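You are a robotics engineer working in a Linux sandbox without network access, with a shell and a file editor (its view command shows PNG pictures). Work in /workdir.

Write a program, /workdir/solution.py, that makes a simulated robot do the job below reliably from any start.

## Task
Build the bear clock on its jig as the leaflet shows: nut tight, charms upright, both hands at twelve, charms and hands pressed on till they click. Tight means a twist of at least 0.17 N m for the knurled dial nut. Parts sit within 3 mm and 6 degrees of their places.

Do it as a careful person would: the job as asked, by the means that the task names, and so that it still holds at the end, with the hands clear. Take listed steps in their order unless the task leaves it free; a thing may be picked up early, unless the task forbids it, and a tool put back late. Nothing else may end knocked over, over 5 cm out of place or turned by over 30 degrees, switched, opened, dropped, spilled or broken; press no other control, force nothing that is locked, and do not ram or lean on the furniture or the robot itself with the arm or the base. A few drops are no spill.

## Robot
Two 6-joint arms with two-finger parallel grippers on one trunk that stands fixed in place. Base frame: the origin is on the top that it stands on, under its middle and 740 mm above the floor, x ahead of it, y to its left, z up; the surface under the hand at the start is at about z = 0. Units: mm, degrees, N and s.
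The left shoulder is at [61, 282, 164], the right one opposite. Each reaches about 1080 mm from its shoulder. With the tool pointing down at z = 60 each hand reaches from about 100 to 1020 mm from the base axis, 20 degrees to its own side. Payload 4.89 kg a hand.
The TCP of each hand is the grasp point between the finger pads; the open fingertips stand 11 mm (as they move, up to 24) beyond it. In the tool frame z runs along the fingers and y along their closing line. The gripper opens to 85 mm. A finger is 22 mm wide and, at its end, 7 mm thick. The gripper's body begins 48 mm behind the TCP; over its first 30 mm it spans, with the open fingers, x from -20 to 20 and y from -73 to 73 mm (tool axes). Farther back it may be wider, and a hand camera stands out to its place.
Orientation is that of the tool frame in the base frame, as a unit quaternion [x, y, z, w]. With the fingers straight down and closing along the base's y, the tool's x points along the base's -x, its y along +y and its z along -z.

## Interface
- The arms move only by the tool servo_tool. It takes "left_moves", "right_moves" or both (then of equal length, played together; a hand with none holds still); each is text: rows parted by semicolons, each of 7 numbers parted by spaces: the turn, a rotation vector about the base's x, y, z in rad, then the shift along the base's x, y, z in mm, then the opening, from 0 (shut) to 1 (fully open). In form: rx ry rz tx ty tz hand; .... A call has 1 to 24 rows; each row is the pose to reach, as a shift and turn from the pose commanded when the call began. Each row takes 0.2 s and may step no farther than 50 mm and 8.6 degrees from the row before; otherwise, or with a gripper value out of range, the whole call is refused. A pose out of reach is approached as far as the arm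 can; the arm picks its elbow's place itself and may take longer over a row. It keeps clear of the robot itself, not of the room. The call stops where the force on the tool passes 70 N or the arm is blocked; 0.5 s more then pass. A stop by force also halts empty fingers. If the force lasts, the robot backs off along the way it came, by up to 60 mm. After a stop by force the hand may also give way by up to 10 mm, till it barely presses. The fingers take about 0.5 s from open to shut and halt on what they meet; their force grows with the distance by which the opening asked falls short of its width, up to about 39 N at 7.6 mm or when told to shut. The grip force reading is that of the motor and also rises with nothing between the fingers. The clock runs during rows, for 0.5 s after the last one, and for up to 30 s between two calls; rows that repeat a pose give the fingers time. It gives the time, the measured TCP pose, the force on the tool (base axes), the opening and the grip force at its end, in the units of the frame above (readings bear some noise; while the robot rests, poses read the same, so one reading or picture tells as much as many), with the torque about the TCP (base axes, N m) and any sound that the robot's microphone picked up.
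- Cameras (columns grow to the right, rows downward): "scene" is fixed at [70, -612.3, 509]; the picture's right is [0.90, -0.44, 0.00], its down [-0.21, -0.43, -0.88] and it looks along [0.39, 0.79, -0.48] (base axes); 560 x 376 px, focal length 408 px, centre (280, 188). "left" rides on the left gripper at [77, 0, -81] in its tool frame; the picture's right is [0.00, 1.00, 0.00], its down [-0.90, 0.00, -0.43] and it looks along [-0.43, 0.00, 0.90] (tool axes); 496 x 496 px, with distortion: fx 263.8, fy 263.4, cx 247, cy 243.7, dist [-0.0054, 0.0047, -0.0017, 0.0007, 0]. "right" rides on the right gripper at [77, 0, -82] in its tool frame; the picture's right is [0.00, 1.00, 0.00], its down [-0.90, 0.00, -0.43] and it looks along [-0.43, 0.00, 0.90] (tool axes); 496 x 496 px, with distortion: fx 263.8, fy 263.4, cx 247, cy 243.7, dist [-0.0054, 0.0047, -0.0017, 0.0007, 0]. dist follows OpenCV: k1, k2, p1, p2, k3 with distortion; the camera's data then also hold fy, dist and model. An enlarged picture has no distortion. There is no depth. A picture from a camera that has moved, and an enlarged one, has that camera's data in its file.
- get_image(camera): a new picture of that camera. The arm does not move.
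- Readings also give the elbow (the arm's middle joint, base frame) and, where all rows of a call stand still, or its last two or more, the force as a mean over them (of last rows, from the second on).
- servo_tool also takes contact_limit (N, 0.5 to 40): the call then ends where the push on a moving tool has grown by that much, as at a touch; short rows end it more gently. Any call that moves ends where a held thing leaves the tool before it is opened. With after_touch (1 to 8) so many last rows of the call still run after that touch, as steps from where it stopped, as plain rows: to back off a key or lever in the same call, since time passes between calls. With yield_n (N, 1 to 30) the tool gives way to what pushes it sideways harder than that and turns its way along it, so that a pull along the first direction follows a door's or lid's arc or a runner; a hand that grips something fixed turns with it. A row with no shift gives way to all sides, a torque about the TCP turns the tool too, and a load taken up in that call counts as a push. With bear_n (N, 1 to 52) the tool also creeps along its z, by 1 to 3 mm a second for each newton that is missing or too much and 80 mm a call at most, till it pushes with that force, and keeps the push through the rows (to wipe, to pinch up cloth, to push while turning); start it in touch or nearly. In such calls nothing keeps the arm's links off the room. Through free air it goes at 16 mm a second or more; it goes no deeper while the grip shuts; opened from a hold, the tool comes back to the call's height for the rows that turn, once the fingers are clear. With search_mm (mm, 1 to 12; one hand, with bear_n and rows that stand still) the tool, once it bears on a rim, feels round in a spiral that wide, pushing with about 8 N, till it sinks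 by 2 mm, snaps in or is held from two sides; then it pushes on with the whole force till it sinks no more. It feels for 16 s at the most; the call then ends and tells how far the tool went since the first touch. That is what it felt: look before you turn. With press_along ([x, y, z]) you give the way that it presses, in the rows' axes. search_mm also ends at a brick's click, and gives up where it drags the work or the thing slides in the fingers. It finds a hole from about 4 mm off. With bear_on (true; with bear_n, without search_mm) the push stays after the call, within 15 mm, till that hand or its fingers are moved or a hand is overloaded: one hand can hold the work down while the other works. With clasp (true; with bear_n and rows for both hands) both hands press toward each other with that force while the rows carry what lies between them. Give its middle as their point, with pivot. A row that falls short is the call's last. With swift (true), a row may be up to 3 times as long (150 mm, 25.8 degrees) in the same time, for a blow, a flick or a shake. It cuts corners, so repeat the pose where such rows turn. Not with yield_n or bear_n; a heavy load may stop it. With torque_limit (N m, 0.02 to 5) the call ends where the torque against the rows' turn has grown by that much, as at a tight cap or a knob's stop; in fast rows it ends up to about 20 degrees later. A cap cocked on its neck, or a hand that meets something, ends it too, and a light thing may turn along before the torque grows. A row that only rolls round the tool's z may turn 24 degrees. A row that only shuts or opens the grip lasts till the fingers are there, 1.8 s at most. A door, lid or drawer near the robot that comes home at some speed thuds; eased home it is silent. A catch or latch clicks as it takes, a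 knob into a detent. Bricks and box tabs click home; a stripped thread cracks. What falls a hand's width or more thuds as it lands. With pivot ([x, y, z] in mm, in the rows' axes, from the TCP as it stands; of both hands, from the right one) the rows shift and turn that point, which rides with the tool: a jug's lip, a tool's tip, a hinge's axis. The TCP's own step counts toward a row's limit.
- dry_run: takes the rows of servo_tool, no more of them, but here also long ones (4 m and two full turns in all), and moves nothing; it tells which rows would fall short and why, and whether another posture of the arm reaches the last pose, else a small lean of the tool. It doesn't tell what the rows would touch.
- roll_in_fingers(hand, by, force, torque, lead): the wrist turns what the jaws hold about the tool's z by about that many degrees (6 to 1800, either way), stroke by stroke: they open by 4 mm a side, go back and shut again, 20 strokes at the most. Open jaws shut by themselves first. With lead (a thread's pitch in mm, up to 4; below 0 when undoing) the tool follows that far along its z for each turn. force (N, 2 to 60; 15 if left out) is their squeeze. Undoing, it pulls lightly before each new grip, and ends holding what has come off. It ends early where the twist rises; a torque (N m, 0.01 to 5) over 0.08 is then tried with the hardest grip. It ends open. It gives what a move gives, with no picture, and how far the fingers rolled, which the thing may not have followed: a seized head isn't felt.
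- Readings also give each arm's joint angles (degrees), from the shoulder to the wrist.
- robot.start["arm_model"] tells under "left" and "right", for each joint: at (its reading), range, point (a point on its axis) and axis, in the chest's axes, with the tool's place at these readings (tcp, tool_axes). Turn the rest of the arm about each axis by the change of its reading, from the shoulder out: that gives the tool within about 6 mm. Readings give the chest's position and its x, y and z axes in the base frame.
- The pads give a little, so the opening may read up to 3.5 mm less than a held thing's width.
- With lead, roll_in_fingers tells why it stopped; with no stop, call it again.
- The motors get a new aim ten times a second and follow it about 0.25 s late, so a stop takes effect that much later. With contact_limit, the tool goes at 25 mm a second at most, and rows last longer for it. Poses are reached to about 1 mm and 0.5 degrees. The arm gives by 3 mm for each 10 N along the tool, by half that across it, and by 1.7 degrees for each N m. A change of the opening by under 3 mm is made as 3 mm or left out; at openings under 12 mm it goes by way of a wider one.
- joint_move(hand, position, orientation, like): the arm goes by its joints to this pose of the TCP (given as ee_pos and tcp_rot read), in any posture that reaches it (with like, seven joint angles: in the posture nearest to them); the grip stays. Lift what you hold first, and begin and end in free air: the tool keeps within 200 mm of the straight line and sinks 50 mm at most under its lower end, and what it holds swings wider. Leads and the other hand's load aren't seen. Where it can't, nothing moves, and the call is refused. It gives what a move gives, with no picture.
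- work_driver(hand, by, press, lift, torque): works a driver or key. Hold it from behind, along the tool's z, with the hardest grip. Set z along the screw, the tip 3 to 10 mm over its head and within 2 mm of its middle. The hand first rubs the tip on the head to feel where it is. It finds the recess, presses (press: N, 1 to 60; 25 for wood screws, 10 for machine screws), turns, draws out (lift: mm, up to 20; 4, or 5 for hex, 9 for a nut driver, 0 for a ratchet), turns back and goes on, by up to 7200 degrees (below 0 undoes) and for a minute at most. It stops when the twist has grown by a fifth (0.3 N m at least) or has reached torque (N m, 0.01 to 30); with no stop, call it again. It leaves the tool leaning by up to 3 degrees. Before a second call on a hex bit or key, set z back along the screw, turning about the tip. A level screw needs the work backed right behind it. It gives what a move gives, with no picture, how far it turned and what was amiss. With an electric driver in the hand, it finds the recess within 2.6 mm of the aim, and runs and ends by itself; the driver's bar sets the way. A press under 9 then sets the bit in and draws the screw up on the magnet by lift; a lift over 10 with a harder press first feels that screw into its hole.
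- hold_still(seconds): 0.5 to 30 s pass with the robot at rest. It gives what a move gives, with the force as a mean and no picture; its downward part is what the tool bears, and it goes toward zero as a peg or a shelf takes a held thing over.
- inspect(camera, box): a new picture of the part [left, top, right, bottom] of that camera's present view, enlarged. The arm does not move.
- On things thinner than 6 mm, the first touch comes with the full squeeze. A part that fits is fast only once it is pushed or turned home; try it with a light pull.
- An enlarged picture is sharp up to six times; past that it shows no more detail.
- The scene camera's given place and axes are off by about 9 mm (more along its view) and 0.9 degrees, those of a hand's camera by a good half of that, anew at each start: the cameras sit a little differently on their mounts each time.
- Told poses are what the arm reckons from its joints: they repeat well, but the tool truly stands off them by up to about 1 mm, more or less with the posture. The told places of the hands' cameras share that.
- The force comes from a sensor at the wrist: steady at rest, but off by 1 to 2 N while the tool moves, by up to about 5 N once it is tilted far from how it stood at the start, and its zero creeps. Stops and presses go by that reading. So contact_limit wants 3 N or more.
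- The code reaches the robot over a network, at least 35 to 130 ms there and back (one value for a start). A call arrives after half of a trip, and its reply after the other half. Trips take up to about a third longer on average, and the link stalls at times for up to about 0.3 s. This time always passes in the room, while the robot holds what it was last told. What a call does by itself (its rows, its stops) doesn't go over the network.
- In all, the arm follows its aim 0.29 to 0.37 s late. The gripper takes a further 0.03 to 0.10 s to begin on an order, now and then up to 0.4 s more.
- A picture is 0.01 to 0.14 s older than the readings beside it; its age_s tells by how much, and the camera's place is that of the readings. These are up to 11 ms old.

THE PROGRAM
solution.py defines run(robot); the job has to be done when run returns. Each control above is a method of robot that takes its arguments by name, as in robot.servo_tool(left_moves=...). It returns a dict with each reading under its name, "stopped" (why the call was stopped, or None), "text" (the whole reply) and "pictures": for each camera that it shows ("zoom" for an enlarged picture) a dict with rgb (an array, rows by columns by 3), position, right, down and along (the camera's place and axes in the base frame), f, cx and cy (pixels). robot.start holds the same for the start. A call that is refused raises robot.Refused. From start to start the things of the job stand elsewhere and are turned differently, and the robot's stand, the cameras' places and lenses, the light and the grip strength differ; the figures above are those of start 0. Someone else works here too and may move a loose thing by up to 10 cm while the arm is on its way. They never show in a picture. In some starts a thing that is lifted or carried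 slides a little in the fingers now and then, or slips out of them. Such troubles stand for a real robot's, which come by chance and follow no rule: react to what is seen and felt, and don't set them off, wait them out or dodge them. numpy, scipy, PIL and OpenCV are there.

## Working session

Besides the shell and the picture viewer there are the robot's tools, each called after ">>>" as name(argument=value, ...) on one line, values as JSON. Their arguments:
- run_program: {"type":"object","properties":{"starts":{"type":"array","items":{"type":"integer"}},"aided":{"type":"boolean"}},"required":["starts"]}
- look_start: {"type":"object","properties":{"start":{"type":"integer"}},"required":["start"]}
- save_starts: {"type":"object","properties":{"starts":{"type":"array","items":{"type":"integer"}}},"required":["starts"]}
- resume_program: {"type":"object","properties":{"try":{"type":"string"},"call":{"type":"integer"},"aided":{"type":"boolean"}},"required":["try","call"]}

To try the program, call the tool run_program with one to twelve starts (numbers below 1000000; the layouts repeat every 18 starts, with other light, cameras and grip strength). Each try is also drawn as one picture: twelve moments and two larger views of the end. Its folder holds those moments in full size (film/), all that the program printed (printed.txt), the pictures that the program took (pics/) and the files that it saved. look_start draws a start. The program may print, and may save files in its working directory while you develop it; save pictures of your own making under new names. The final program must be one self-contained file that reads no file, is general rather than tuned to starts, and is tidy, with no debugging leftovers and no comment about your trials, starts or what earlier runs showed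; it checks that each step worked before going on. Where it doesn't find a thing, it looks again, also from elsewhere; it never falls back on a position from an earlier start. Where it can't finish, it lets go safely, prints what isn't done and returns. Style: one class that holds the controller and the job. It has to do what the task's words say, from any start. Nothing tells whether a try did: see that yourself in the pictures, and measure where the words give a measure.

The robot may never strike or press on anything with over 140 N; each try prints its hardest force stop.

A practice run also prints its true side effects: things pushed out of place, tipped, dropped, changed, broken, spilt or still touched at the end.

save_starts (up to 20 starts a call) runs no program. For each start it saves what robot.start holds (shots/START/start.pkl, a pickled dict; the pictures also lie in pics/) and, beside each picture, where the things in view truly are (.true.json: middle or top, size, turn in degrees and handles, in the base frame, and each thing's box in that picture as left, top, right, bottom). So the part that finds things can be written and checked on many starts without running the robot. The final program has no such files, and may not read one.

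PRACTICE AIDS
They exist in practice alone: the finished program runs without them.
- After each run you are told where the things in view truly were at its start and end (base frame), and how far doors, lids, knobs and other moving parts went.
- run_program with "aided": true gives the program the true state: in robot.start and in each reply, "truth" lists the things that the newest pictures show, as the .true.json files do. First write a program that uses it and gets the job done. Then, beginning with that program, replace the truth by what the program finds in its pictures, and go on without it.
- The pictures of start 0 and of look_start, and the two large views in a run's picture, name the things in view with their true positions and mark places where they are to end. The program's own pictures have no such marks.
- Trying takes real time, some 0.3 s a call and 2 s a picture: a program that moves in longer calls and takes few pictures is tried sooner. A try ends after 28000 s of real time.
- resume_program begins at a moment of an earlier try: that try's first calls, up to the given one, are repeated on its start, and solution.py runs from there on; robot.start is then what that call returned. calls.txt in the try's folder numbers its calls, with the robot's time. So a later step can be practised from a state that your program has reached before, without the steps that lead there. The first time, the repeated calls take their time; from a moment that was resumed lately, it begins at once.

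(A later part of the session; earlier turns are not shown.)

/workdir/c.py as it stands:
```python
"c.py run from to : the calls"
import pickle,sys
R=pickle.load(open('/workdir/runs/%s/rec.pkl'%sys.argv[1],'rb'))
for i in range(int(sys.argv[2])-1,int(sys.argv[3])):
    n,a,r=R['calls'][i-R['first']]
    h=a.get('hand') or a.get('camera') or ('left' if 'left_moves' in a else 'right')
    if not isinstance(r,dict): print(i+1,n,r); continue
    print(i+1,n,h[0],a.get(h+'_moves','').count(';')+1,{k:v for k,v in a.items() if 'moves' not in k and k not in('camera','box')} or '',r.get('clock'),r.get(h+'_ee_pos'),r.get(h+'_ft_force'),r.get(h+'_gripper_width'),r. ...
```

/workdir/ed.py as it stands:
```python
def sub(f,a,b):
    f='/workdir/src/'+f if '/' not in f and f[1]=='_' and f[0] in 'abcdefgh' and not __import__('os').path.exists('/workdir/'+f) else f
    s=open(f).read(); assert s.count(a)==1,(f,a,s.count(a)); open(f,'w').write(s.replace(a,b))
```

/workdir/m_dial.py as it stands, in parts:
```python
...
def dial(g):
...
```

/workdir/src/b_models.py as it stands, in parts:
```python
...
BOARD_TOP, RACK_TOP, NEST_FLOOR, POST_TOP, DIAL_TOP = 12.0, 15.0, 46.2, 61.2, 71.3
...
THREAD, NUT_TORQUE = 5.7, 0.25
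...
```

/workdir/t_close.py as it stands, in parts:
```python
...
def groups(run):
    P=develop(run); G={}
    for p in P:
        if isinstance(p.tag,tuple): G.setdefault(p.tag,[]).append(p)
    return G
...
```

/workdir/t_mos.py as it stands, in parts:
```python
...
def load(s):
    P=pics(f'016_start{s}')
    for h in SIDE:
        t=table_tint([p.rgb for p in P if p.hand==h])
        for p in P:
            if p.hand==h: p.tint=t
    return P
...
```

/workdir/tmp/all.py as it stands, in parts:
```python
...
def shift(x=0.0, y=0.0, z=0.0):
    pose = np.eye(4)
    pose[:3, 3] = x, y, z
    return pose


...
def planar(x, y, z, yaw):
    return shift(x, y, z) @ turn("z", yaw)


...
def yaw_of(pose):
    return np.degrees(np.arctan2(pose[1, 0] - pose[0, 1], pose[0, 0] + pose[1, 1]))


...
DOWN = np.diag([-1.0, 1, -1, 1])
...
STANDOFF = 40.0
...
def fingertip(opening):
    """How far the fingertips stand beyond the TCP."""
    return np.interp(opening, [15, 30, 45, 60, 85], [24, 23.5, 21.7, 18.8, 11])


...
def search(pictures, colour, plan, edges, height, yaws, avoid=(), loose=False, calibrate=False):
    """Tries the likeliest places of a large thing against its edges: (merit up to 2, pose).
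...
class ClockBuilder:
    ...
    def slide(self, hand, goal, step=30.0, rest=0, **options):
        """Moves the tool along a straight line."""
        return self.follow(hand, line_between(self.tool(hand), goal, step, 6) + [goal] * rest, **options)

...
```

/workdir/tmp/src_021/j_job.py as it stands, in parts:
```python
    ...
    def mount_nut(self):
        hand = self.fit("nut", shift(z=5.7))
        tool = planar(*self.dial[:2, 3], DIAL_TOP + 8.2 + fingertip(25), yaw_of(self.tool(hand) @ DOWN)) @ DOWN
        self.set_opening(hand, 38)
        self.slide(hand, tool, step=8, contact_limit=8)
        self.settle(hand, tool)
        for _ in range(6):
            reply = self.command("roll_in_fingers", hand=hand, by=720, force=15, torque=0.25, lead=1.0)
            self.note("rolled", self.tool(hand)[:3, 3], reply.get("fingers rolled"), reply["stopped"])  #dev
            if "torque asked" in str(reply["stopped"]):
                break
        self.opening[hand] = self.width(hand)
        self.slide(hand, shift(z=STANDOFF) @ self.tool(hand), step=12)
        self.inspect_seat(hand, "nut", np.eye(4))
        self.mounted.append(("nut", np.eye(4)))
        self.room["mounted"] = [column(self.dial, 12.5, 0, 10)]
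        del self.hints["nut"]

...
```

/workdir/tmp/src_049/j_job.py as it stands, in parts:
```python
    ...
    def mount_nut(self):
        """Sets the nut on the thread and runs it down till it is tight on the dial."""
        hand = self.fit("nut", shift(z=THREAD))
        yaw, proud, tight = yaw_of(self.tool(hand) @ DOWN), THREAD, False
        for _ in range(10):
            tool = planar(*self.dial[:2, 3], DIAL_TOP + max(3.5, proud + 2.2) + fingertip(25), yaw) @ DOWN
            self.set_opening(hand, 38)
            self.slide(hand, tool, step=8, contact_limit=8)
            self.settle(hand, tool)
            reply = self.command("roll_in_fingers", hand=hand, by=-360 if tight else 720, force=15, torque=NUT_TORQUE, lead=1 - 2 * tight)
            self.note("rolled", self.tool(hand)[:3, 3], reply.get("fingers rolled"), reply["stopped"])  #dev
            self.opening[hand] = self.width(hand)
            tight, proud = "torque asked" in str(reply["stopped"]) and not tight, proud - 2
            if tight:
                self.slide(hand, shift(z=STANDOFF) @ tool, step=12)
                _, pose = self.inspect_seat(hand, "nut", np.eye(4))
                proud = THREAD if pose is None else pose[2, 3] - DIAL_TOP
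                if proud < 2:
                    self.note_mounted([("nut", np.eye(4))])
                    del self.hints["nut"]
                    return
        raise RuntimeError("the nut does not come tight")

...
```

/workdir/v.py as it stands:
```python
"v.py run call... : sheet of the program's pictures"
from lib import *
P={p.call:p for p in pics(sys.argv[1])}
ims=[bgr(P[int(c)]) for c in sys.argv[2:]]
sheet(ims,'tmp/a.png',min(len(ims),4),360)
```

```bash
cd /workdir; python3 c.py 055_start132 200 227 | cut -c1-420
```

```text
200 servo_tool l 2  406.5 [254.9, 810.4, 98.4] [0.6, -0.8, 0.5] 37.6  
201 roll_in_fingers l 1 {'hand': 'left', 'by': 720, 'force': 15, 'torque': 0.25, 'lead': 1} 458.2 [255.2, 810.2, 96.6] [0.3, -0.2, 0.7] 37.6  
202 servo_tool l 2  459.4 [255.2, 810.2, 96.6] [0.2, -0.2, 0.4] 37.6  
203 servo_tool l 1 {'contact_limit': 8} 460.3 [254.7, 809.5, 98.8] [0.2, 0.3, 0.1] 37.6  
204 servo_tool l 2  461.5 [254.7, 809.6, 98.9] [0.2, -0.1, 0.2] 37.6  
205 servo_tool l 2  462.6 [254.8, 809.5, 97.9] [0.0, 0.3, 0.4] 37.6  
206 servo_tool l 2  463.8 [253.9, 810.3, 98.4] [0.0, 0.0, 0.2] 37.6  
207 servo_tool l 2  464.9 [254.8, 809.5, 98.2] [0.0, 0.1, -0.1] 37.6  
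208 roll_in_fingers l 1 {'hand': 'left', 'by': 720, 'force': 15, 'torque': 0.25, 'lead': 1} 487.6 [255.5, 810.0, 98.1] [0.2, -0.1, 0.4] 37.2  the twist at the wrist rose to the torque asked for
209 servo_tool l 22  492.4 [252.8, 809.8, 127.9] [0.4, -0.6, 0.1] 37.2  
210 hold_still r 1 {'seconds': 0.5} 493.5 [-74.0, -253.8, 637.1] [0.6, 0.1, 0.7] 85.2  
211 inspect l 1  None None None None  
212 inspect l 1  None None None None  
213 servo_tool l 2  494.9 [252.8, 809.8, 127.8] [0.2, -0.1, 0.4] 37.2  
214 servo_tool l 8 {'contact_limit': 8} 495.8 [251.5, 810.1, 127.8] [0.2, -0.1, 0.3] 37.2  
215 servo_tool l 9  496.9 [250.7, 810.7, 126.7] [0.5, 0.1, 0.0] 37.2  
216 servo_tool l 9  497.8 [249.2, 810.6, 126.7] [0.4, -0.2, 0.4] 37.2  
217 servo_tool l 8  498.8 [247.8, 810.5, 126.8] [1.0, -0.2, 0.5] 37.2  
218 servo_tool l 8  499.7 [247.8, 810.4, 125.8] [0.4, -0.1, 0.2] 37.2  
219 roll_in_fingers l 1 {'hand': 'left', 'by': -360, 'force': 15, 'torque': 0.25, 'lead': -1} 502.3 [247.7, 810.4, 125.7] [0.7, -0.2, 0.2] 0.0  the jaws are shut, and hold nothing
220 servo_tool l 2  503.6 [247.7, 810.4, 125.7] [0.7, 0.0, 0.5] 38.0  
221 servo_tool l 7 {'contact_limit': 8} 504.6 [247.0, 811.2, 125.6] [1.1, -0.1, 0.3] 38.0  
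222 servo_tool l 8  505.6 [246.2, 810.5, 125.5] [0.5, -0.4, 0.5] 38.0  
223 servo_tool l 8  506.5 [245.4, 811.1, 125.7] [0.6, -0.5, 0.4] 38.0  
224 servo_tool l 8  507.5 [244.8, 810.4, 125.5] [0.3, -0.1, 0.8] 38.0  
225 servo_tool l 8  508.4 [244.0, 810.9, 124.5] [0.3, 0.0, 0.8] 38.0  
226 roll_in_fingers l 1 {'hand': 'left', 'by': 720, 'force': 15, 'torque': 0.25, 'lead': 1} 511.0 [244.0, 810.9, 124.5] [0.5, -0.4, 0.6] 0.0  the jaws are shut, and hold nothing
227 servo_tool l 2  512.3 [244.0, 810.9, 124.4] [0.3, -0.2, 0.4] 38.0  
```

```bash
cd /workdir; cat src/d_motion.py
```

```text
class ClockBuilder:
    """Controls the two arms and builds the clock."""

    def __init__(self, robot):
        self.robot = robot
        self.state = robot.start
        self.at_rest, self.heard, self.clicks = True, "", 0
        self.random = np.random.default_rng(0)
        self.opening = {hand: FULL_OPENING for hand in SIDE}
        self.load = {hand: NO_LOAD for hand in SIDE}
        self.trail = {hand: [] for hand in SIDE}
        self.mount, self.lens, self.mount_error, self.overviews, self.tint = {}, {}, {}, {}, {}
        for hand in SIDE:
            shown = robot.start["pictures"][hand]
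            self.mount[hand] = inverse(self.tool(hand)) @ camera_pose(shown)
            self.lens[hand] = shown["f"], np.array([shown["cx"], shown["cy"]])
            self.mount_error[hand] = np.eye(4)
            self.overviews[hand] = [shown["rgb"]]
        self.calibrated = set()
        self.room = {"table": [solid(np.eye(4), 3000, 3000, -100, 0)], "mast": MAST, "mounted": [],
                     "clutter": [solid(np.eye(4), 3000, 3000, 0, 28)], "unexplored": unexplored(-3000, 3000),
                     "walls": walls(800, self.tool("right")[1, 3] - 300, self.tool("left")[1, 3] + 300)}
        self.main = self.active = "left"
        self.jig = self.rack = self.dial = None
        self.block_known = False
        self.hints = {kind: [] for kind in KINDS}
        self.nut_face = np.array([0.0, 0.0, 1.0])
        self.bench, self.mounted, self.failed_grips, self.unconfirmed = [], [], [], []
        self.done = []  #dev

    # ------------------------------------------------------------------------ readings

    def command(self, name, **arguments):
        reply = getattr(self.robot, name)(**arguments)
        if "left_ee_pos" in reply:
            self.state, self.at_rest = reply, name == "hold_still"
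        sounds = str(reply.get("heard") or "")
        self.heard += sounds + " "
        self.clicks += sounds.count("snap") - sounds.count("pop")
        return reply

    def tool(self, hand):
        pose = shift(*self.state[hand + "_ee_pos"])
        pose[:3, :3] = Rotation.from_quat(self.state[hand + "_tcp_rot"]).as_matrix()
        return pose

    def joints(self, hand):
        read = np.delete(np.array(self.state[hand + "_joint angles"], float), 2)
        solved = joints_for(hand, self.tool(hand))[0]
        return solved if np.abs(solved - read).max() < 5 else read

    def width(self, hand):
        return self.state[hand + "_gripper_width"]

    # ------------------------------------------------------------------------ keeping clear

    def obstacles(self, ignore=()):
        """The solids of the room, except the groups named in ignore."""
        return [body for name, group in self.room.items() if name not in ignore for body in group]

    def spheres(self, hand, joints, opening, load):
        tools, links = arm_at(hand, joints)
        local = np.vstack([gripper_spheres(opening), load])
        return np.concatenate([links, apply_each(tools, local[:, :3])], 1), np.r_[LINKS[:, 5], local[:, 3]]

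    def clearance(self, hand, joints, bodies, opening=None, load=None, other=PARKED):
        """For each row of joint angles, how far the arm stays from the bodies, itself and the other arm."""
        joints = np.reshape(joints, (-1, 6))
        result = np.full(len(joints), -np.inf)
        out = (UPPER_ARM * np.sin(np.radians(joints[:, 1])) + FOREARM * np.sin(np.radians(joints[:, 1:3].sum(1)))
               + WRIST * np.cos(np.radians(joints[:, 1:3].sum(1) - joints[:, 3])))
        valid = ((joints >= JOINT_LOW) & (joints <= JOINT_HIGH)).all(1) & (out > 60)
        if not valid.any():
            return result
        centres, radii = self.spheres(hand, joints[valid], self.width(hand) if opening is None else opening,
                                      self.load[hand] if load is None else load)
        gaps = [(distance_to(body, centres[:, WRIST_ON:]) - radii[WRIST_ON:]).min(1) - PEDESTAL_MARGIN for body in PEDESTALS]
        gaps += [distance_to(body, centres[:, 0]) - HEEL_RADIUS for body in self.room["mounted"]]
        gaps.append((centres[:, :TOOL_ON, 2] - radii[:TOOL_ON]).min(1) - ARM_FLOOR)
        for body in bodies:
            near = distance_to(body, centres[:, len(LINKS) - 1]) < (np.inf if body.half[2] > 20 or len(self.load[hand]) > 30 else 260)
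            gaps.append(np.full(len(centres), np.inf))
            gaps[-1][near] = (distance_to(body, centres[near]) - radii).min(1, initial=np.inf)
        link = np.r_[LINKS[:, 6], np.full(len(radii) - len(LINKS), 4)]
        inner, outer = link <= 1, (link >= 2) & (radii > 7)
        pairs = np.linalg.norm(centres[:, inner, None] - centres[:, None, outer], axis=3) - radii[inner, None] - radii[outer]
        gaps.append(pairs[:, link[outer] - link[inner, None] >= 2].min(1) - SELF_MARGIN)
        others, other_radii = self.spheres(OTHER[hand], other, self.width(OTHER[hand]), self.load[OTHER[hand]])
        mine, theirs = radii > 7, other_radii > 7
        pairs = np.linalg.norm(centres[:, mine, None] - others[0, theirs], axis=3)
        gaps.append((pairs - radii[mine, None] - other_radii[theirs]).min((1, 2)) - SELF_MARGIN)
        result[valid] = np.min(gaps, 0)
        return result

    def route(self, hand, goal, ignore=()):
        """Postures from the present one to the goal, with clear joint-space lines between them."""
        start, bodies, other = self.joints(hand), self.obstacles(ignore), self.joints(OTHER[hand])
        ends = self.clearance(hand, [start, goal], bodies, other=other)
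        known = {}

        def clear(a, b):
            key = a.tobytes() + b.tobytes()
            if key not in known:
                postures = np.linspace(a, b, 2 * steps_between(hand, a, b, 36, 8) + 1)
                need = np.full(len(postures), 12.0)
                for end, gap in zip((start, goal), ends):
                    need = np.minimum(need, gap - 1 + np.abs(postures - end).max(1) / 2)
                known[key] = (self.clearance(hand, postures, bodies, other=other) >= need).all()
            return known[key]

        def displaced(posture, offset):
            return joints_for(hand, shift(*offset) @ arm_at(hand, posture)[0][0])[0]

        def detours():
            yield []
            for height in (30, 60, 100, 160, 240):
                over_start, over_goal = displaced(start, (0, 0, height)), displaced(goal, (0, 0, height))
                yield from ([over_goal], [over_start], [over_start, over_goal])
            for attempt in range(400):
                if attempt == 100:
                    yield from (self.trail[hand][:count] for count in range(1, len(self.trail[hand]) + 1))
                shares = self.random.uniform([0, 0.2, 0.75], [0.25, 0.8, 1])[self.random.random(3) < 0.7]
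                yield [displaced(start + (goal - start) * share, self.random.normal([0, 0, 50], 40 + attempt / 3))
                       for share in shares]

        for stops in detours():
            path = [start, *stops, goal]
            if (self.clearance(hand, stops, bodies, other=other) > 0).all() and all(map(clear, path, path[1:])):
                return path
        return None

    # ------------------------------------------------------------------------ moving

    def rows(self, hand, poses):
        """Tool poses as the argument of a move."""
        now = self.tool(hand)
        rows = [[*rotation_between(now, pose), *(pose - now)[:3, 3], self.opening[hand] / FULL_OPENING] for pose in poses]
        return {hand + "_moves": ";".join(" ".join("%.5f" % number for number in row) for row in rows)}

    def attainable(self, hand, poses):
        """Asks the robot whether the tool would get to the poses from where it is."""
        reply = self.command("dry_run", **self.rows(hand, poses))
        if "fall short" in reply["text"]: self.note("DRY", reply["text"][:200])  #dev
        return "fall short" not in reply["text"]

    def follow(self, hand, poses, **options):
        """Sends tool poses as rows. Returns why the arm stopped early, or None."""
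        while poses:
            poses = line_between(self.tool(hand), poses[0], 48, 8.3) + poses[1:]
            sent, poses = poses[:ROWS], poses[ROWS:]
            reply = self.command("servo_tool", **self.rows(hand, sent), **options)
            if reply["stopped"]:
                return reply["stopped"]
            distance, angle = apart(self.tool(hand), sent[-1])
            if distance > 15 or angle > 5:
                return "fell short"
        return None

    def slide(self, hand, goal, step=30.0, rest=0, **options):
        """Moves the tool along a straight line."""
        return self.follow(hand, line_between(self.tool(hand), goal, step, 6) + [goal] * rest, **options)

    def settle(self, hand, goal, tolerance=0.35):
        """Corrects the tool's pose till it is at the goal."""
        for _ in range(4):
            distance, angle = apart(self.tool(hand), goal)
            if distance < tolerance and angle < 0.4:
                break
            self.slide(hand, goal, rest=1)

    def set_opening(self, hand, opening):
        self.opening[hand] = min(opening, FULL_OPENING)
        self.follow(hand, [self.tool(hand)] * 2)

    def move_joints(self, hand, goal, ignore=(), pace=1.0):
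        """Takes a clear way to a posture and tells whether the arm got there."""
        path = self.route(hand, goal, ignore)
        if path is None:
            self.note("no route", hand, goal)  #dev
            return False
        poses, self.trail[hand] = [], (path[-2::-1] + self.trail[hand])[:20]
        for a, b in zip(path, path[1:]):
            leg = list(arm_at(hand, np.linspace(a, b, steps_between(hand, a, b, 44 * pace, 7.6 * pace) + 1)[1:])[0])
            poses += leg + leg[-1:]
        start, stopped = self.tool(hand), self.follow(hand, poses)
        distance, angle = apart(self.tool(hand), poses[-1])
        if stopped or distance > 4 or angle > 2: self.note("MOVE FAILED", hand, stopped, distance, angle, self.state["text"][-400:])  #dev
        if stopped and ("blocked" in stopped or "force" in stopped):
            passed = int(np.argmin([np.dot(apart(self.tool(hand), pose), (1, 6)) for pose in poses]))
            self.follow(hand, [start, *poses][passed::-1][:4])
        return not stopped and distance < 4 and angle < 2

    def park(self, hand):
        if np.abs(self.joints(hand) - PARKED).max() > 3 and not self.move_joints(hand, PARKED):
            self.retreat(hand)
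            if not self.move_joints(hand, PARKED):
                raise RuntimeError("the %s arm finds no way out of the work area" % hand)

    def travel(self, hand, goal, ignore=(), pace=1.0):
        """Takes the tool to a pose, with the other arm parked, and tells whether it got there."""
        self.park(OTHER[hand])
        self.active = hand
        return self.move_joints(hand, joints_for(hand, goal)[0], ignore, pace)

    def retreat(self, hand, distance=60.0, ignore=()):
        """Backs the tool off, straight up or along its own axis, whichever keeps it clearer."""
        now, bodies = self.tool(hand), self.obstacles(ignore)
        goals = [shift(z=distance) @ now, now @ shift(z=-distance), shift(z=distance / 2) @ now, now @ shift(z=-distance / 2)]
        gaps = self.clearance(hand, joints_for(hand, goals), bodies)
        self.slide(hand, goals[np.argmax(np.minimum(gaps, 5))], step=20)

    # ------------------------------------------------------------------------ looking

    def photograph(self, hand, target, span):
        """A picture from the hand's camera, enlarged to a span (mm) round the target."""
        if not self.at_rest:
            self.command("hold_still", seconds=0.5)
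        focal, centre = self.lens[hand]
        seen = apply(inverse(self.tool(hand) @ self.mount[hand] @ self.mount_error[hand]), target)
        half = int(np.clip(span / 2 / seen[2] * focal, 42, PICTURE / 2))
        left, top = np.clip(seen[:2] / seen[2] * focal + centre, half, PICTURE - half).astype(int) - half
        box = [int(left), int(top), int(left + 2 * half), int(top + 2 * half)]
        shown = self.command("inspect", camera=hand, box=box)["pictures"]["zoom"]
        picture = Record(hand=hand, rgb=np.asarray(shown["rgb"]), told=camera_pose(shown), focal=shown["f"],
                         centre=np.array([shown["cx"], shown["cy"]]) - 0.5, tool=self.tool(hand), opening=self.width(hand),
                         joints={name: self.joints(name) for name in SIDE}, fields={})
        if hand not in self.tint or span > 500:
            self.overviews[hand].append(picture.rgb)
            self.tint[hand] = table_tint(self.overviews[hand])
        picture.camera = picture.told @ self.mount_error[hand]
        self.keep(picture, target)  #dev
        picture.colours = colours(picture.rgb, self.tint[hand])
        picture.smooth = cv2.GaussianBlur(picture.rgb.astype(np.float32), (0, 0), 0.8)
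        picture.robot = robot_mask(picture)
        return picture

    def viewpoints(self, hand, target, distance, span, slant, unlike=()):
        """Clear tool poses that see the target, the best first.

        The line of sight is wanted at the slant from the vertical, and away from the lines of
        the pictures in unlike.
        """
        mount = self.mount[hand] @ self.mount_error[hand]
        above_fingers = min(18.0, np.degrees(span / 2 / distance))
        sight = (mount @ turn("x", above_fingers))[:3, 2]
        level = np.degrees(np.arctan2(-sight[0], sight[2]))
        poses, costs = [], []
        for yaw, lean, stretch in product(range(-180, 180, 20), (-45, -32, -20, -8, 8, 20, 32, 45), (1.0, 1.3, 1.7)):
            pose = turn("z", yaw) @ turn("y", level - lean) @ DOWN
            line = pose[:3, :3] @ sight
            poses.append(shift(*(target - distance * stretch * line - pose[:3, :3] @ mount[:3, 3])) @ pose)
            angles = [np.degrees(np.arccos(min(1, line @ unit(target - other.camera[:3, 3])))) for other in unlike]
            costs.append(abs(abs(lean) - slant) / 15 + 5 * (stretch - 1) + max(0, 35 - min(angles, default=35)) / 5)
        joints = joints_for(hand, poses)
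        effort = np.abs(joints - self.joints(hand)).max(1) / 100 + np.abs(joints[:, 5]) / 200
        bodies = self.obstacles()
        tall = self.obstacles(("unexplored", "clutter", "movement")) + PEDESTALS
        for index in np.argsort(costs + effort)[:np.isfinite(effort).sum()]:
            if self.clearance(hand, joints[index], bodies)[0] < 12:
                continue
            ray = np.linspace(apply(poses[index], mount[:3, 3]), target + [0, 0, 15], 30)[:-2]
            links = np.vstack([arm_at(hand, joints[index])[1][0, :WRIST_ON], arm_at(OTHER[hand], PARKED)[1][0, :WRIST_ON]])
            if (np.linalg.norm(ray[:, None] - links, axis=2).min() > 75
                    and all(distance_to(body, ray).min() > 5 for body in tall)):
                yield poses[index]

    def look(self, hand, target, distance, span, slant=25, unlike=()):
        """Moves the hand to see the target and returns a picture, or None where it cannot."""
        target = np.array(target, float)
        for _, pose in zip(range(3), self.viewpoints(hand, target, distance, span, slant, unlike)):
            if self.travel(hand, pose):
                return self.photograph(hand, target, span)
        return None

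    def look_round(self, hand, target, distance, span, slants):
        """Pictures of the target from several sides."""
        pictures = []
        for slant in slants:
            pictures += filter(None, [self.look(hand, target, distance, span, slant, pictures)])
        return pictures
```

```bash
cd /workdir; cat c.py; ls runs/055_start132 | head; sed -n 209,216p runs/055_start132/calls.txt | cut -c1-900
```

```text
"c.py run from to : the calls"
import pickle,sys
R=pickle.load(open('/workdir/runs/%s/rec.pkl'%sys.argv[1],'rb'))
for i in range(int(sys.argv[2])-1,int(sys.argv[3])):
    n,a,r=R['calls'][i-R['first']]
    h=a.get('hand') or a.get('camera') or ('left' if 'left_moves' in a else 'right')
    if not isinstance(r,dict): print(i+1,n,r); continue
    print(i+1,n,h[0],a.get(h+'_moves','').count(';')+1,{k:v for k,v in a.items() if 'moves' not in k and k not in('camera','box')} or '',r.get('clock'),r.get(h+'_ee_pos'),r.get(h+'_ft_force'),r.get(h+'_gripper_width'),r.get('heard') or '',(r.get('stopped') or '')[:90])
bench.pkl
calls.txt
film
film.png
log.txt
pics
printed.txt
rec.pkl
solution.py
state_153.pkl
209 492.4 s servo_tool
210 493.5 s hold_still
211 493.5 s inspect
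212 493.6 s inspect
213 494.9 s servo_tool
214 495.8 s servo_tool
215 496.9 s servo_tool
216 497.8 s servo_tool
```

```bash
cd /workdir; cat dev.py | head -120
```

```text
# ---- development harness
import pickle as _pk, time as _tm, traceback as _tb, os as _os
np.set_printoptions(precision=2, suppress=True, linewidth=170)
class _Rec:
    def __init__(s, r):
        s.r = r; s.start = r.start; s.Refused = r.Refused; s.calls = []; s.n = s.first = 0; s.truth = r.start.get('truth')
    def __getattr__(s, name):
        def f(**k):
            s.n += 1
            try: rep = getattr(s.r, name)(**k)
            except s.Refused as e:
                s.calls.append((name, k, ('refused', str(e)))); raise
            lite = {a: b for a, b in rep.items() if a != 'pictures'}
            lite['pictures'] = {c: {a: (cv2.imencode('.png', np.asarray(b))[1] if a == 'rgb' else b) for a, b in p.items()} for c, p in (rep.get('pictures') or {}).items()}
            s.calls.append((name, k, lite)); return rep
        return f
def _note(self, *a):
    with open('log.txt', 'a') as f: print('%4d %6.1f' % (self.robot.n, self.state['clock']), *[round(float(x), 2) if isinstance(x, (float, np.floating)) else x for x in a], file=f)
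def _keep(self, p, target):
    p.tint = self.tint[p.hand]; p.call = self.robot.n; p.target = target; p.tag = getattr(self, 'tag', '')
    _PICS.append({k: v for k, v in vars(p).items() if k != 'rgb'})
def _snap(self, name):
    d = {k: v for k, v in vars(self).items() if k not in ('robot', 'state', 'overviews', 'bench', 'steps', 'follow', 'bring')}; d['where'] = self.tool(self.active)[:3, 3]
    if not _os.path.exists('bench.pkl'): _pk.dump([Record(**{k: (v.astype(np.float16) if k == 'colours' else v) for k, v in vars(p).items() if k not in ('smooth', 'fields', 'rgb')}) for p in self.bench], open('bench.pkl', 'wb'))
    _pk.dump(d, open('state_%d.pkl' % self.robot.n, 'wb')); self.note('=====', name)
_PICS = []
FIRST_CALL = 0
ClockBuilder.note = _note; ClockBuilder.keep = _keep; ClockBuilder.snap = _snap
def _dump(r):
    st = {a: b for a, b in r.start.items()}
    _pk.dump(dict(start=st, calls=r.calls, pics=_PICS, first=r.first), open('rec.pkl', 'wb'))
def _show(T): return '(%.1f %.1f %.1f yaw %.1f tilt %.1f)' % (*T[:3, 3], yaw_of(T), tilt_of(T))
def run(robot):
    r = _Rec(robot); t = _tm.process_time()
    try: experiment(r)
    except Exception:
        print(_tb.format_exc()[-900:])
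    finally:
        _dump(r); print('cpu %.0f s' % (_tm.process_time() - t))
```

```bash
cd /workdir; python3 - <<'E'
import pickle
R=pickle.load(open('runs/055_start132/rec.pkl','rb'))
for i in (175,176,177,181,182,183,187,194,201,207,208,209,213,214,215):
    n,a,r=R['calls'][i-1]
    print(i,n,r.get('left_joint angles'),r.get('left_ee_pos'))
    if i in(208,214,215): print(r['text'][:700]); print(a.get('left_moves','')[:300])
E
cat src/a_head.py | head -150
```

```text
175 servo_tool [-81.4, 1.2, 0.0, 127.4, 128.6, 90.0, -141.7] [254.7, 810.4, 102.2]
176 servo_tool [-81.4, 1.2, 0.0, 127.4, 128.6, 90.0, -141.7] [254.7, 810.4, 102.1]
177 servo_tool [-81.4, -2.7, 0.0, 124.1, 121.5, 90.0, -141.7] [254.6, 810.2, 142.3]
181 servo_tool [-81.4, -2.6, 0.0, 124.1, 121.5, 90.0, -141.7] [254.6, 810.2, 142.2]
182 servo_tool [-81.4, 1.0, 0.0, 127.5, 128.5, 90.0, -141.6] [254.8, 809.2, 102.7]
183 servo_tool [-81.5, 1.1, 0.0, 127.5, 128.6, 90.0, -141.8] [254.0, 810.2, 102.7]
187 roll_in_fingers [-81.5, 1.1, 0.0, 128.1, 129.7, 89.7, -141.6] [255.0, 810.0, 100.5]
194 roll_in_fingers [-81.2, 1.2, 0.0, 128.1, 130.0, 90.1, -141.8] [255.6, 809.6, 99.5]
201 roll_in_fingers [-81.5, 1.6, 0.0, 128.4, 130.6, 89.7, -141.4] [255.2, 810.2, 96.6]
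207 servo_tool [-81.3, 1.6, 0.0, 127.7, 129.3, 90.1, -141.5] [254.8, 809.5, 98.2]
208 roll_in_fingers [-81.5, 1.5, 0.0, 128.0, 129.6, 89.7, 62.6] [255.5, 810.0, 98.1]
clock: 487.6
left_ee_pos: [255.5, 810.0, 98.1]
left_tcp_rot: [0.951, -0.309, 0.003, -0.003]
left_ft_force: [0.2, -0.1, 0.4]
left_mean force: [0.44, 0.0, 0.34]
left_torque: [0.0, 0.02, -0.02]
left_gripper_width: 37.2
left_grip_force: 0.1
left_joint angles: [-81.5, 1.5, 0.0, 128.0, 129.6, 89.7, 62.6]
left_elbow: [68.9, 430.0, 589.1]
right_ee_pos: [-74.0, -253.8, 637.1]
right_tcp_rot: [-0.705, 0.709, -0.001, 0.0]
right_ft_force: [0.1, -0.2, 0.7]
right_mean force: [0.49, -0.12, 0.72]
right_torque: [0.04, 0.01, -0.03]
right_gripper_width: 85.2
right_grip_force: 0.0
right_joint angles: [90.1, -21.9, 0.0, 57.0, 35.0, 90.1, 0.5]
right_elbow: [53.1, -579.0, 557.8]
chest position: [0.1, -0.0, 163.9]
c

209 servo_tool [-81.8, -1.6, 0.0, 125.5, 123.9, 89.6, 175.4] [252.8, 809.8, 127.9]
213 servo_tool [-81.8, -1.6, 0.0, 125.5, 123.9, 89.6, 175.4] [252.8, 809.8, 127.8]
214 servo_tool [-82.0, -1.7, 0.0, 125.6, 123.9, 89.6, 175.2] [251.5, 810.1, 127.8]
clock: 495.8
left_ee_pos: [251.5, 810.1, 127.8]
left_tcp_rot: [0.781, 0.624, 0.002, 0.003]
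left_ft_force: [0.2, -0.1, 0.3]
left_torque: [0.01, 0.02, -0.02]
left_gripper_width: 37.2
left_grip_force: 0.0
left_joint angles: [-82.0, -1.7, 0.0, 125.6, 123.9, 89.6, 175.2]
left_elbow: [64.8, 407.0, 589.0]
left hand out of reach, approached as far as the arm can: row 1 (row 1: joint 6 at its end (1 is at the shoulder); short by 4.0 mm and 5.0 degrees)
right_ee_pos: [-74.0, -253.8, 637.1]
right_tcp_rot: [-0.705, 0.709, -0.001, 0.001]
right_ft_force: [0.7, -0.1, 0.4]
right_torque: [0.03, 0.11, -0.03]
right_gripper_width: 85.2
right_grip_force: 0.1
right_joint angles: [90.1, -21.9, 0.0, 57.0, 35.0, 90.
-0.00006 0.00092 0.09271 0.21667 -0.00281 -3.56835 0.44706;-0.00011 0.00184 0.18542 0.43335 -0.00562 -7.13671 0.44706;-0.00017 0.00276 0.27813 0.65002 -0.00844 -10.70506 0.44706;-0.00023 0.00368 0.37084 0.86669 -0.01125 -14.27342 0.44706;-0.00029 0.00460 0.46354 1.08336 -0.01406 -17.84177 0.44706;-0
215 servo_tool [-82.3, -1.8, 0.0, 126.0, 124.6, 89.3, 175.4] [250.7, 810.7, 126.7]
clock: 496.9
left_ee_pos: [250.7, 810.7, 126.7]
left_tcp_rot: [0.779, 0.627, 0.006, 0.002]
left_ft_force: [0.5, 0.1, 0.0]
left_torque: [0.0, 0.06, -0.02]
left_gripper_width: 37.2
left_grip_force: 0.0
left_joint angles: [-82.3, -1.8, 0.0, 126.0, 124.6, 89.3, 175.4]
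left_elbow: [64.9, 406.1, 588.9]
left hand out of reach, approached as far as the arm can: row 1 (row 1: joint 6 at its end (1 is at the shoulder); short by 4.0 mm and 5.0 degrees)
right_ee_pos: [-74.0, -253.8, 637.1]
right_tcp_rot: [-0.705, 0.709, -0.001, 0.001]
right_ft_force: [0.5, 0.0, 0.8]
right_torque: [0.01, 0.07, -0.03]
right_gripper_width: 85.2
right_grip_force: 0.1
right_joint angles: [90.1, -21.9, 0.0, 57.0, 35.0, 90.1, 
-0.00006 0.00092 0.09271 0.37917 -0.04031 -3.56835 0.44706;-0.00011 0.00184 0.18542 0.75835 -0.08062 -7.13671 0.44706;-0.00017 0.00276 0.27813 1.13752 -0.12094 -10.70506 0.44706;-0.00023 0.00368 0.37084 1.51669 -0.16125 -14.27342 0.44706;-0.00029 0.00460 0.46354 1.89586 -0.20156 -17.84177 0.44706;-0
"""Builds the bear clock: movement, dial, nut, twelve charms, hour hand, minute hand.

Lengths are in mm and angles in degrees. A pose is a 4 x 4 matrix in the base frame. In the
frame of every part, y points to twelve o'clock and z out of the face of the clock.
"""
from functools import partial
from itertools import product
from types import SimpleNamespace as Record

import cv2
import numpy as np
from scipy.spatial.transform import Rotation


# ---------------------------------------------------------------------------- geometry

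def shift(x=0.0, y=0.0, z=0.0):
    pose = np.eye(4)
    pose[:3, 3] = x, y, z
    return pose


def twist(change):
    """The pose for a shift (first three numbers) and a rotation vector (last three)."""
    pose = shift(*change[:3])
    pose[:3, :3] = cv2.Rodrigues(np.radians(np.array(change[3:6], float)))[0]
    return pose


def turn(axis, angle):
    return twist([0, 0, 0, *(angle * (axis == name) for name in "xyz")])


def planar(x, y, z, yaw):
    return shift(x, y, z) @ turn("z", yaw)


def inverse(pose):
    return np.linalg.inv(pose)


def apply(pose, points):
    return np.asarray(points) @ pose[:3, :3].T + pose[:3, 3]


def apply_each(poses, points):
    return points @ poses[:, :3, :3].transpose(0, 2, 1) + poses[:, None, :3, 3]


def unit(vectors):
    return vectors / np.maximum(np.linalg.norm(vectors, axis=-1, keepdims=True), 1e-9)


def wrap(angle, period=360):
    return (angle + period / 2) % period - period / 2


def yaw_of(pose):
    return np.degrees(np.arctan2(pose[1, 0] - pose[0, 1], pose[0, 0] + pose[1, 1]))


def tilt_of(pose):
    return np.degrees(np.arccos(np.clip(pose[2, 2], -1, 1)))


def rotation_between(start, end):
    """The rotation vector (rad, base axes) that turns one pose into the other."""
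    return Rotation.from_matrix(end[:3, :3] @ start[:3, :3].T).as_rotvec()


def apart(a, b):
    """Distance and angle between two poses."""
    return np.linalg.norm(a[:3, 3] - b[:3, 3]), np.degrees(np.linalg.norm(rotation_between(a, b)))


def between(start, end, share):
    pose = twist([0, 0, 0, *np.degrees(rotation_between(start, end)) * share]) @ start
    pose[:3, 3] = start[:3, 3] + (end[:3, 3] - start[:3, 3]) * share
    return pose


def line_between(start, end, step, angle):
    """Poses on the straight way to the end, no farther apart than the step and the angle."""
    count = int(max(np.divide(apart(start, end), (step, angle)))) + 1
    return [between(start, end, (index + 1) / count) for index in range(count)]


def solid(pose, half_x, half_y, low, high, rounding=0.0):
    """An obstacle: a box whose upright edges may be rounded, as far as to a cylinder."""
    return Record(into=inverse(pose @ shift(z=(low + high) / 2)), rounding=rounding,
                  half=np.array([half_x - rounding, half_y - rounding, (high - low) / 2]))


def column(pose, radius, low, high):
    return solid(pose, radius, radius, low, high, radius)


def distance_to(body, points):
    """Signed distance of points from a solid."""
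    x, y, z = np.moveaxis(np.abs(apply(body.into, points)) - body.half, -1, 0)
    side = np.hypot(np.maximum(x, 0), np.maximum(y, 0)) + np.minimum(np.maximum(x, y), 0) - body.rounding
    return np.hypot(np.maximum(side, 0), np.maximum(z, 0)) + np.minimum(np.maximum(side, z), 0)


# ---------------------------------------------------------------------------- the robot's build

SIDE = {"left": 1, "right": -1}
OTHER = {"left": "right", "right": "left"}
SHOULDER = {hand: np.array([60.0, 420.0 * side, 164.0]) for hand, side in SIDE.items()}
UPPER_ARM, FOREARM, SIDE_STEP, WRIST, TOOL = 425.0, 392.0, 134.0, 100.0, 242.0
JOINT_LOW = np.array([-165, -90, 10, -60, 25, -170])
JOINT_HIGH = np.array([165, 108, 158, 265, 155, 170])
PARKED = np.array([90.0, -22, 57, 35, 90, 0])
DOWN = np.diag([-1.0, 1, -1, 1])
FULL_OPENING = 85.0
PICTURE = 496
ROWS = 22
SELF_MARGIN, PEDESTAL_MARGIN, HEEL_RADIUS, ARM_FLOOR = 22.0, 18.0, 60.0, 34.0
NO_LOAD = np.zeros((0, 4))
STANDOFF = 40.0
PLAY = 10.0
NUDGE = 50.0
RELAYED = 100
IMAGINED = ("clutter", "unexplored", "movement", "walls", "mast")


def fingertip(opening):
    """How far the fingertips stand beyond the TCP."""
    return np.interp(opening, [15, 30, 45, 60, 85], [24, 23.5, 21.7, 18.8, 11])


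def joints_for(hand, poses):
    """The six joint angles for each tool pose, elbow up; NaN where there are none."""
    poses = np.reshape(poses, (-1, 4, 4))
    side, x, z = SIDE[hand], poses[:, :3, 0], poses[:, :3, 2]
    wrist = poses[:, :3, 3] - TOOL * z - SHOULDER[hand]
    with np.errstate(invalid="ignore", divide="ignore"):
        heading = np.arctan2(wrist[:, 1], wrist[:, 0]) + side * np.arcsin(SIDE_STEP / np.hypot(*wrist[:, :2].T))
        ahead = np.stack([np.cos(heading), np.sin(heading), 0 * heading], 1)
        across = np.cross([0, 0, 1], ahead)
        link = unit(np.cross(z, across))
        out, up = ((wrist - WRIST * link) * ahead).sum(1), (wrist - WRIST * link)[:, 2]
        elbow = np.arccos((out ** 2 + up ** 2 - UPPER_ARM ** 2 - FOREARM ** 2) / (2 * UPPER_ARM * FOREARM))
        lift = np.arctan2(out, up) - np.arctan2(FOREARM * np.sin(elbow), UPPER_ARM + FOREARM * np.cos(elbow))
        joints = np.degrees(np.stack([
            -side * wrap(heading, 2 * np.pi), lift, elbow,
            lift + elbow + np.pi / 2 - np.arctan2((link * ahead).sum(1), link[:, 2]),
            np.pi / 2 + side * np.arcsin((z * across).sum(1)),
            side * np.arctan2((np.cross(link, x) * z).sum(1), -(link * x).sum(1))], 1))
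    return joints
```

```bash
cd /workdir; grep -n "^THREAD\|THREAD *=\|THREAD," src/*.py | head; python3 - <<'E'
import glob,re
rows=[]
for d in sorted(glob.glob('runs/0[345]*')):
    try: L=open(d+'/log.txt').read().split('\n')
    except: continue
    tot=0;tight=False
    for l in L:
        if ' rolled ' in l:
            m=re.search(r'\] (-?[\d.]+) (.*)',l); 
            if m: tot+=float(m.group(1)); tight='torque asked' in l
            if m and m.group(2)!='None' and not tight: print(d,l[:150])
        elif tight and 'seated nut' in l:
            m=re.search(r'seated nut ([\d.]+) \((\S+) (\S+) (\S+)',l)
            rows.append((d[5:],tot,m.groups() if m else None)); tight=False
import numpy as np
z=np.array([float(r[2][3]) for r in rows if r[2]]); t=np.array([r[1] for r in rows])
print(len(z),np.percentile(z,[0,5,25,50,75,95,100]),np.percentile(t,[0,5,25,50,75,95,100]))
print([r for r in rows if not r[2] or float(r[2][3])>1.3 or r[1]<1800])
E
```

```text
src/b_models.py:174:THREAD, NUT_TORQUE = 5.7, 0.25
src/j_job.py:29:        yaw, proud, tight = yaw_of(self.tool(hand) @ DOWN), THREAD, False
runs/055_start132  219  502.3 rolled [247.7 810.4 125.7] 0.0 the jaws are shut, and hold nothing
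runs/055_start132  226  511.0 rolled [244.  810.9 124.5] 0.0 the jaws are shut, and hold nothing
runs/055_start132  233  519.6 rolled [240.2 811.5 123.5] 0.0 the jaws are shut, and hold nothing
runs/055_start132  240  528.3 rolled [237.3 812.  122.2] 0.0 the jaws are shut, and hold nothing
runs/055_start132  247  537.4 rolled [234.4 811.7 121.5] 0.0 the jaws are shut, and hold nothing
runs/055_start132  254  546.1 rolled [231.6 811.6 120.7] 0.0 the jaws are shut, and hold nothing
80 [-0.5   -0.4   -0.2    0.     0.1    0.305  2.1  ] [2167.   2168.   2168.   2172.   2189.25 2288.45 2679.  ]
[('055_start132', 2186.0, ('0.67', '0.0', '0.6', '2.1'))]
```

```bash
cd /workdir; python3 v.py 055_start132 211 212 179 180
```

```text
(no output)
```

View /workdir/tmp/a.png

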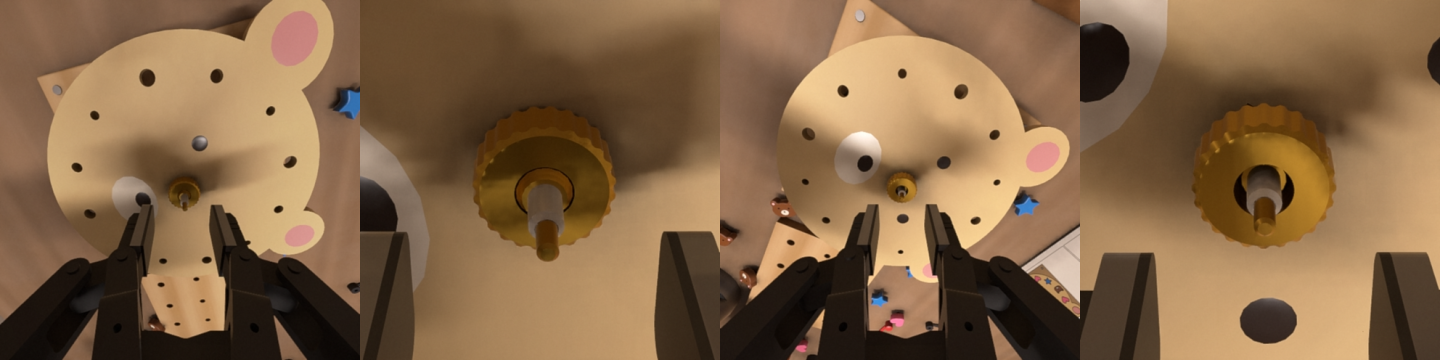

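```bash
cd /workdir; python3 - <<'E'
from ed import sub
f='/workdir/src/j_job.py'
sub(f,'''        yaw, proud, tight = yaw_of(self.tool(hand) @ DOWN), THREAD, False
        for _ in range(10):
            tool = planar(*self.dial[:2, 3], DIAL_TOP + max(3.5, proud + 2.2) + fingertip(25), yaw) @ DOWN
''','''        proud, tight = THREAD, False
        for _ in range(10):
            height = DIAL_TOP + max(3.5, proud + 2.2) + fingertip(25)
            tool = planar(*self.dial[:2, 3], height, yaw_of(self.tool(hand) @ DOWN)) @ DOWN
''')
sub(f,'''                self.slide(hand, shift(z=STANDOFF) @ tool, step=12)
                _, pose''','''                self.slide(hand, shift(z=STANDOFF) @ self.tool(hand), step=12)
                _, pose''')
sub(f,"if proud < 2:","if proud < THREAD / 2:")
E
python3 - <<'E'
import pickle
R=pickle.load(open('/workdir/runs/055_start125/rec.pkl','rb'))
for i,(n,a,r) in enumerate(R['calls']):
    if isinstance(r,dict) and r.get('stopped') and 'contact_limit' not in a and n!='roll_in_fingers': print(i+1,n,r['stopped'][:200])
E
grep -n "FAILED" runs/055_start125/log.txt | cut -c1-300; grep -n "DROP\|drop" runs/055_start113/log.txt runs/055_start124/log.txt runs/055_start125/log.txt | cut -c1-200
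```

```text
261 servo_tool stopped in row 2 (left hand): the force on the tool passed its limit at 73 N (the readings are from after the stop); the commanded pose is now the measured one
929 servo_tool stopped in row 2 (left hand): it sank and bears again, or is held from two sides; the commanded pose is now the measured one
25: 104  166.2 MOVE FAILED right fell short 29.35 0.14 t_joint angles: [77.0, 37.8, 0.0, 82.4, 133.6, 106.5, -63.6]
103: 324  647.7 MOVE FAILED right dropped 0.47 0.26 [0.75, 0.1, 0.54]
189: 548  972.9 MOVE FAILED right dropped 223.21 3.79 0.22, 0.37, -0.05]
281: 797 1362.7 MOVE FAILED right dropped 25.43 6.47  [0.2, 0.44, -0.51]
runs/055_start113/log.txt:26: 105  173.4 set down [500.   228.48   0.  ] short 0 lean 19.9 drop 0.0
runs/055_start113/log.txt:46: 181  282.9 TEST DROP [299.  281.1 156.9]
runs/055_start113/log.txt:47: 183  286.0 MOVE FAILED left dropped 53.26 22.49 orce: [0.2, 1.0, 0.5]
runs/055_start113/log.txt:86: 304  619.0 TEST DROP [338.2 308.8 158.5]
runs/055_start113/log.txt:87: 306  622.3 MOVE FAILED left dropped 29.58 0.3 ce: [0.0, 0.4, 0.2]
runs/055_start113/log.txt:115: 362  705.7 set down [ 440.   -111.52    0.  ] short 0 lean -18.16 drop 0.0
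runs/055_start113/log.txt:133: 415  785.4 set down [ 420.   -151.52    0.  ] short 0 lean -10.0 drop 0.0
runs/055_start113/log.txt:153: 506  944.4 set down [ 380.   -131.52    0.  ] short 90 lean 160.0 drop 5.2
runs/055_start113/log.txt:161: 531  982.2 set down [ 420.   -151.52    0.  ] short 20 lean 90.0 drop 1.95
runs/055_start113/log.txt:215: 676 1192.0 TEST DROP [443.4 131.3  81.2]
runs/055_start113/log.txt:216: 678 1195.1 MOVE FAILED right dropped 91.29 50.74 : [-0.2, 0.2, 0.2]
runs/055_start113/log.txt:233: 703 1231.5 set down [460.    48.48   0.  ] short 0 lean 30.0 drop 0.0
runs/055_start113/log.txt:273: 811 1392.6 set down [440.   248.48   0.  ] short 0 lean 10.0 drop 0.0
runs/055_start113/log.txt:310: 914 1559.3 TEST DROP [219.3 150.2 199.6]
runs/055_start113/log.txt:311: 916 1562.6 MOVE FAILED right dropped 241.73 72.85 e: [0.2, -1.1, 0.2]
runs/055_start124/log.txt:102: 371  693.2 set down [ 580.   -119.82    0.  ] short 0 lean 29.45 drop 0.43
runs/055_start124/log.txt:151: 502  876.8 set down [ 580.   -139.82    0.  ] short 0 lean 32.83 drop 0.0
runs/055_start124/log.txt:179: 587 1009.1 TEST DROP [430.7  95.8 172.7]
runs/055_start124/log.txt:180: 589 1012.1 MOVE FAILED left dropped 257.89 57.83 e: [-0.1, 0.5, 0.0]
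runs/055_start124/log.txt:197: 614 1051.6 set down [460.   260.18   0.  ] short 100 lean 165.77 drop 6.11
runs/055_start124/log.txt:204: 637 1087.1 set down [ 580.   -139.82    0.  ] short 0 lean 40.0 drop 0.0
runs/055_start124/log.txt:232: 718 1204.0 TEST DROP [207.9 161.2 122.7]
runs/055_start124/log.txt:233: 720 1207.0 MOVE FAILED left dropped 57.31 127.28 : [-0.3, 0.5, -0.2]
runs/055_start125/log.txt:44: 118  189.2 set down [ 560.  -140.2    0. ] short 0 lean -29.59 drop 0.0
runs/055_start125/log.txt:102: 322  644.7 TEST DROP [307.1 274.5 126.9]
runs/055_start125/log.txt:103: 324  647.7 MOVE FAILED right dropped 0.47 0.26 [0.75, 0.1, 0.54]
runs/055_start125/log.txt:153: 442  815.9 set down [520.  199.8   0. ] short 0 lean 29.98 drop 0.0
runs/055_start125/log.txt:171: 494  892.6 set down [520.  199.8   0. ] short 0 lean 29.95 drop 0.0
runs/055_start125/log.txt:188: 546  969.9 TEST DROP [295.5 187.2 112.5]
runs/055_start125/log.txt:189: 548  972.9 MOVE FAILED right dropped 223.21 3.79 0.22, 0.37, -0.05]
runs/055_start125/log.txt:206: 574 1010.8 set down [520.  199.8   0. ] short 20 lean 80.0 drop 0.0
runs/055_start125/log.txt:241: 678 1184.7 set down [520.  279.8   0. ] short 60 lean 137.2 drop 0.0
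runs/055_start125/log.txt:280: 795 1359.7 TEST DROP [390.8 383.  135.2]
runs/055_start125/log.txt:281: 797 1362.7 MOVE FAILED right dropped 25.43 6.47  [0.2, 0.44, -0.51]
runs/055_start125/log.txt:298: 824 1408.3 set down [500.  279.8   0. ] short 80 lean 152.36 drop 13.1
```

```bash
cd /workdir; python3 c.py 055_start125 250 268 | cut -c1-260; awk '$1>=235 && $1<=280' runs/055_start125/log.txt | cut -c1-170
```

```text
250 servo_tool l 6 {'contact_limit': 6} 540.0 [340.2, 221.9, 33.3] [-0.7, 0.3, 0.0] 44.5  
251 servo_tool l 2  541.3 [340.2, 221.9, 33.4] [-0.7, 0.3, 0.4] 34.8  
252 servo_tool l 4  542.8 [341.0, 216.4, 85.0] [-0.6, 0.5, -0.9] 34.8  
253 servo_tool l 22  548.0 [380.3, 318.4, 145.0] [0.4, 0.4, 0.1] 34.8  
254 servo_tool l 12  551.1 [389.6, 365.4, 128.5] [0.6, 1.1, 0.9] 34.8  
255 hold_still r 1 {'seconds': 0.5} 552.2 [-73.9, -254.3, 637.4] [0.4, 0.1, 0.1] 33.1  
256 inspect l 1  None None None None  
257 inspect l 1  None None None None  
258 servo_tool l 5 {'contact_limit': 6} 554.2 [390.1, 365.5, 108.2] [0.7, 1.2, 0.7] 34.8  
259 servo_tool l 2  555.3 [386.8, 362.8, 113.9] [-11.4, -8.9, 20.8] 0.0  
260 servo_tool l 2  556.4 [387.2, 362.9, 113.7] [-24.3, -17.9, 39.1] 0.0  
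261 servo_tool l 2  557.5 [387.9, 363.4, 111.2] [1.0, 1.1, 0.5] 0.0  stopped in row 2 (left hand): the force on the tool passed its limit at 73 N (the readings
262 servo_tool l 2  558.5 [389.3, 365.8, 109.9] [1.0, 1.2, 0.6] 0.0  
263 servo_tool l 22 {'contact_limit': 22} 561.4 [389.3, 366.2, 107.9] [0.8, 1.3, 4.3] 0.0  stopped in row 11 (left hand): the force on the tool changed by as much as was asked; the 
264 servo_tool l 3  562.7 [389.8, 364.6, 127.3] [0.3, 1.7, -0.1] 0.0  
265 servo_tool l 2  563.8 [390.0, 365.7, 129.3] [0.5, 1.3, 0.4] 0.0  
266 servo_tool l 2  565.1 [390.0, 365.6, 129.3] [0.4, 1.2, 0.3] 24.8  
267 servo_tool l 10  567.8 [385.2, 337.7, 358.5] [-0.7, 0.6, -0.7] 24.8  
268 hold_still r 1 {'seconds': 0.5} 568.9 [-73.9, -254.3, 637.4] [-0.1, 0.0, 0.0] 33.1  
 236  522.6 base 0.95 (304.8 359.5 71.9 yaw -88.9 tilt 0.1)
 237  522.6 seated nut 0.66 (-0.1 -0.3 -0.4 yaw -2.7 tilt 0.0)
 237  522.6 ===== bear at 12
 243  530.5 examined bear [339.29 227.44  11.94] 2 0.61 ('(340.5 227.0 -0.0 yaw 57.0 tilt 0.0)', np.float64(-0.0))
 243  530.5 grip left True cost 6.64 dir -132 pitch 10.0 own 4.25
 248  537.1 standoff 0.68 (340.5 226.6 0.0 yaw 57.6 tilt 0.0) [-0.04 -0.37  0.  ]
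 250  540.0 down [ 0.64 -0.58  0.11] False
 251  541.3 shut 34.8 34.63
 256  552.2 held 0.72 0.72 [-0.29  0.05  0.21] [ 0.    0.   -1.29]
 257  552.2 base 0.95 (305.0 360.2 71.4 yaw -89.0 tilt 0.0)
 263  561.4 pushed 22 [-0.39  0.64 10.52] [] True
 265  563.8 RECOVER bear [390.  365.7 129.3] None
 272  572.4 RECOVER bear [390.98 361.78  63.8 ] None
```

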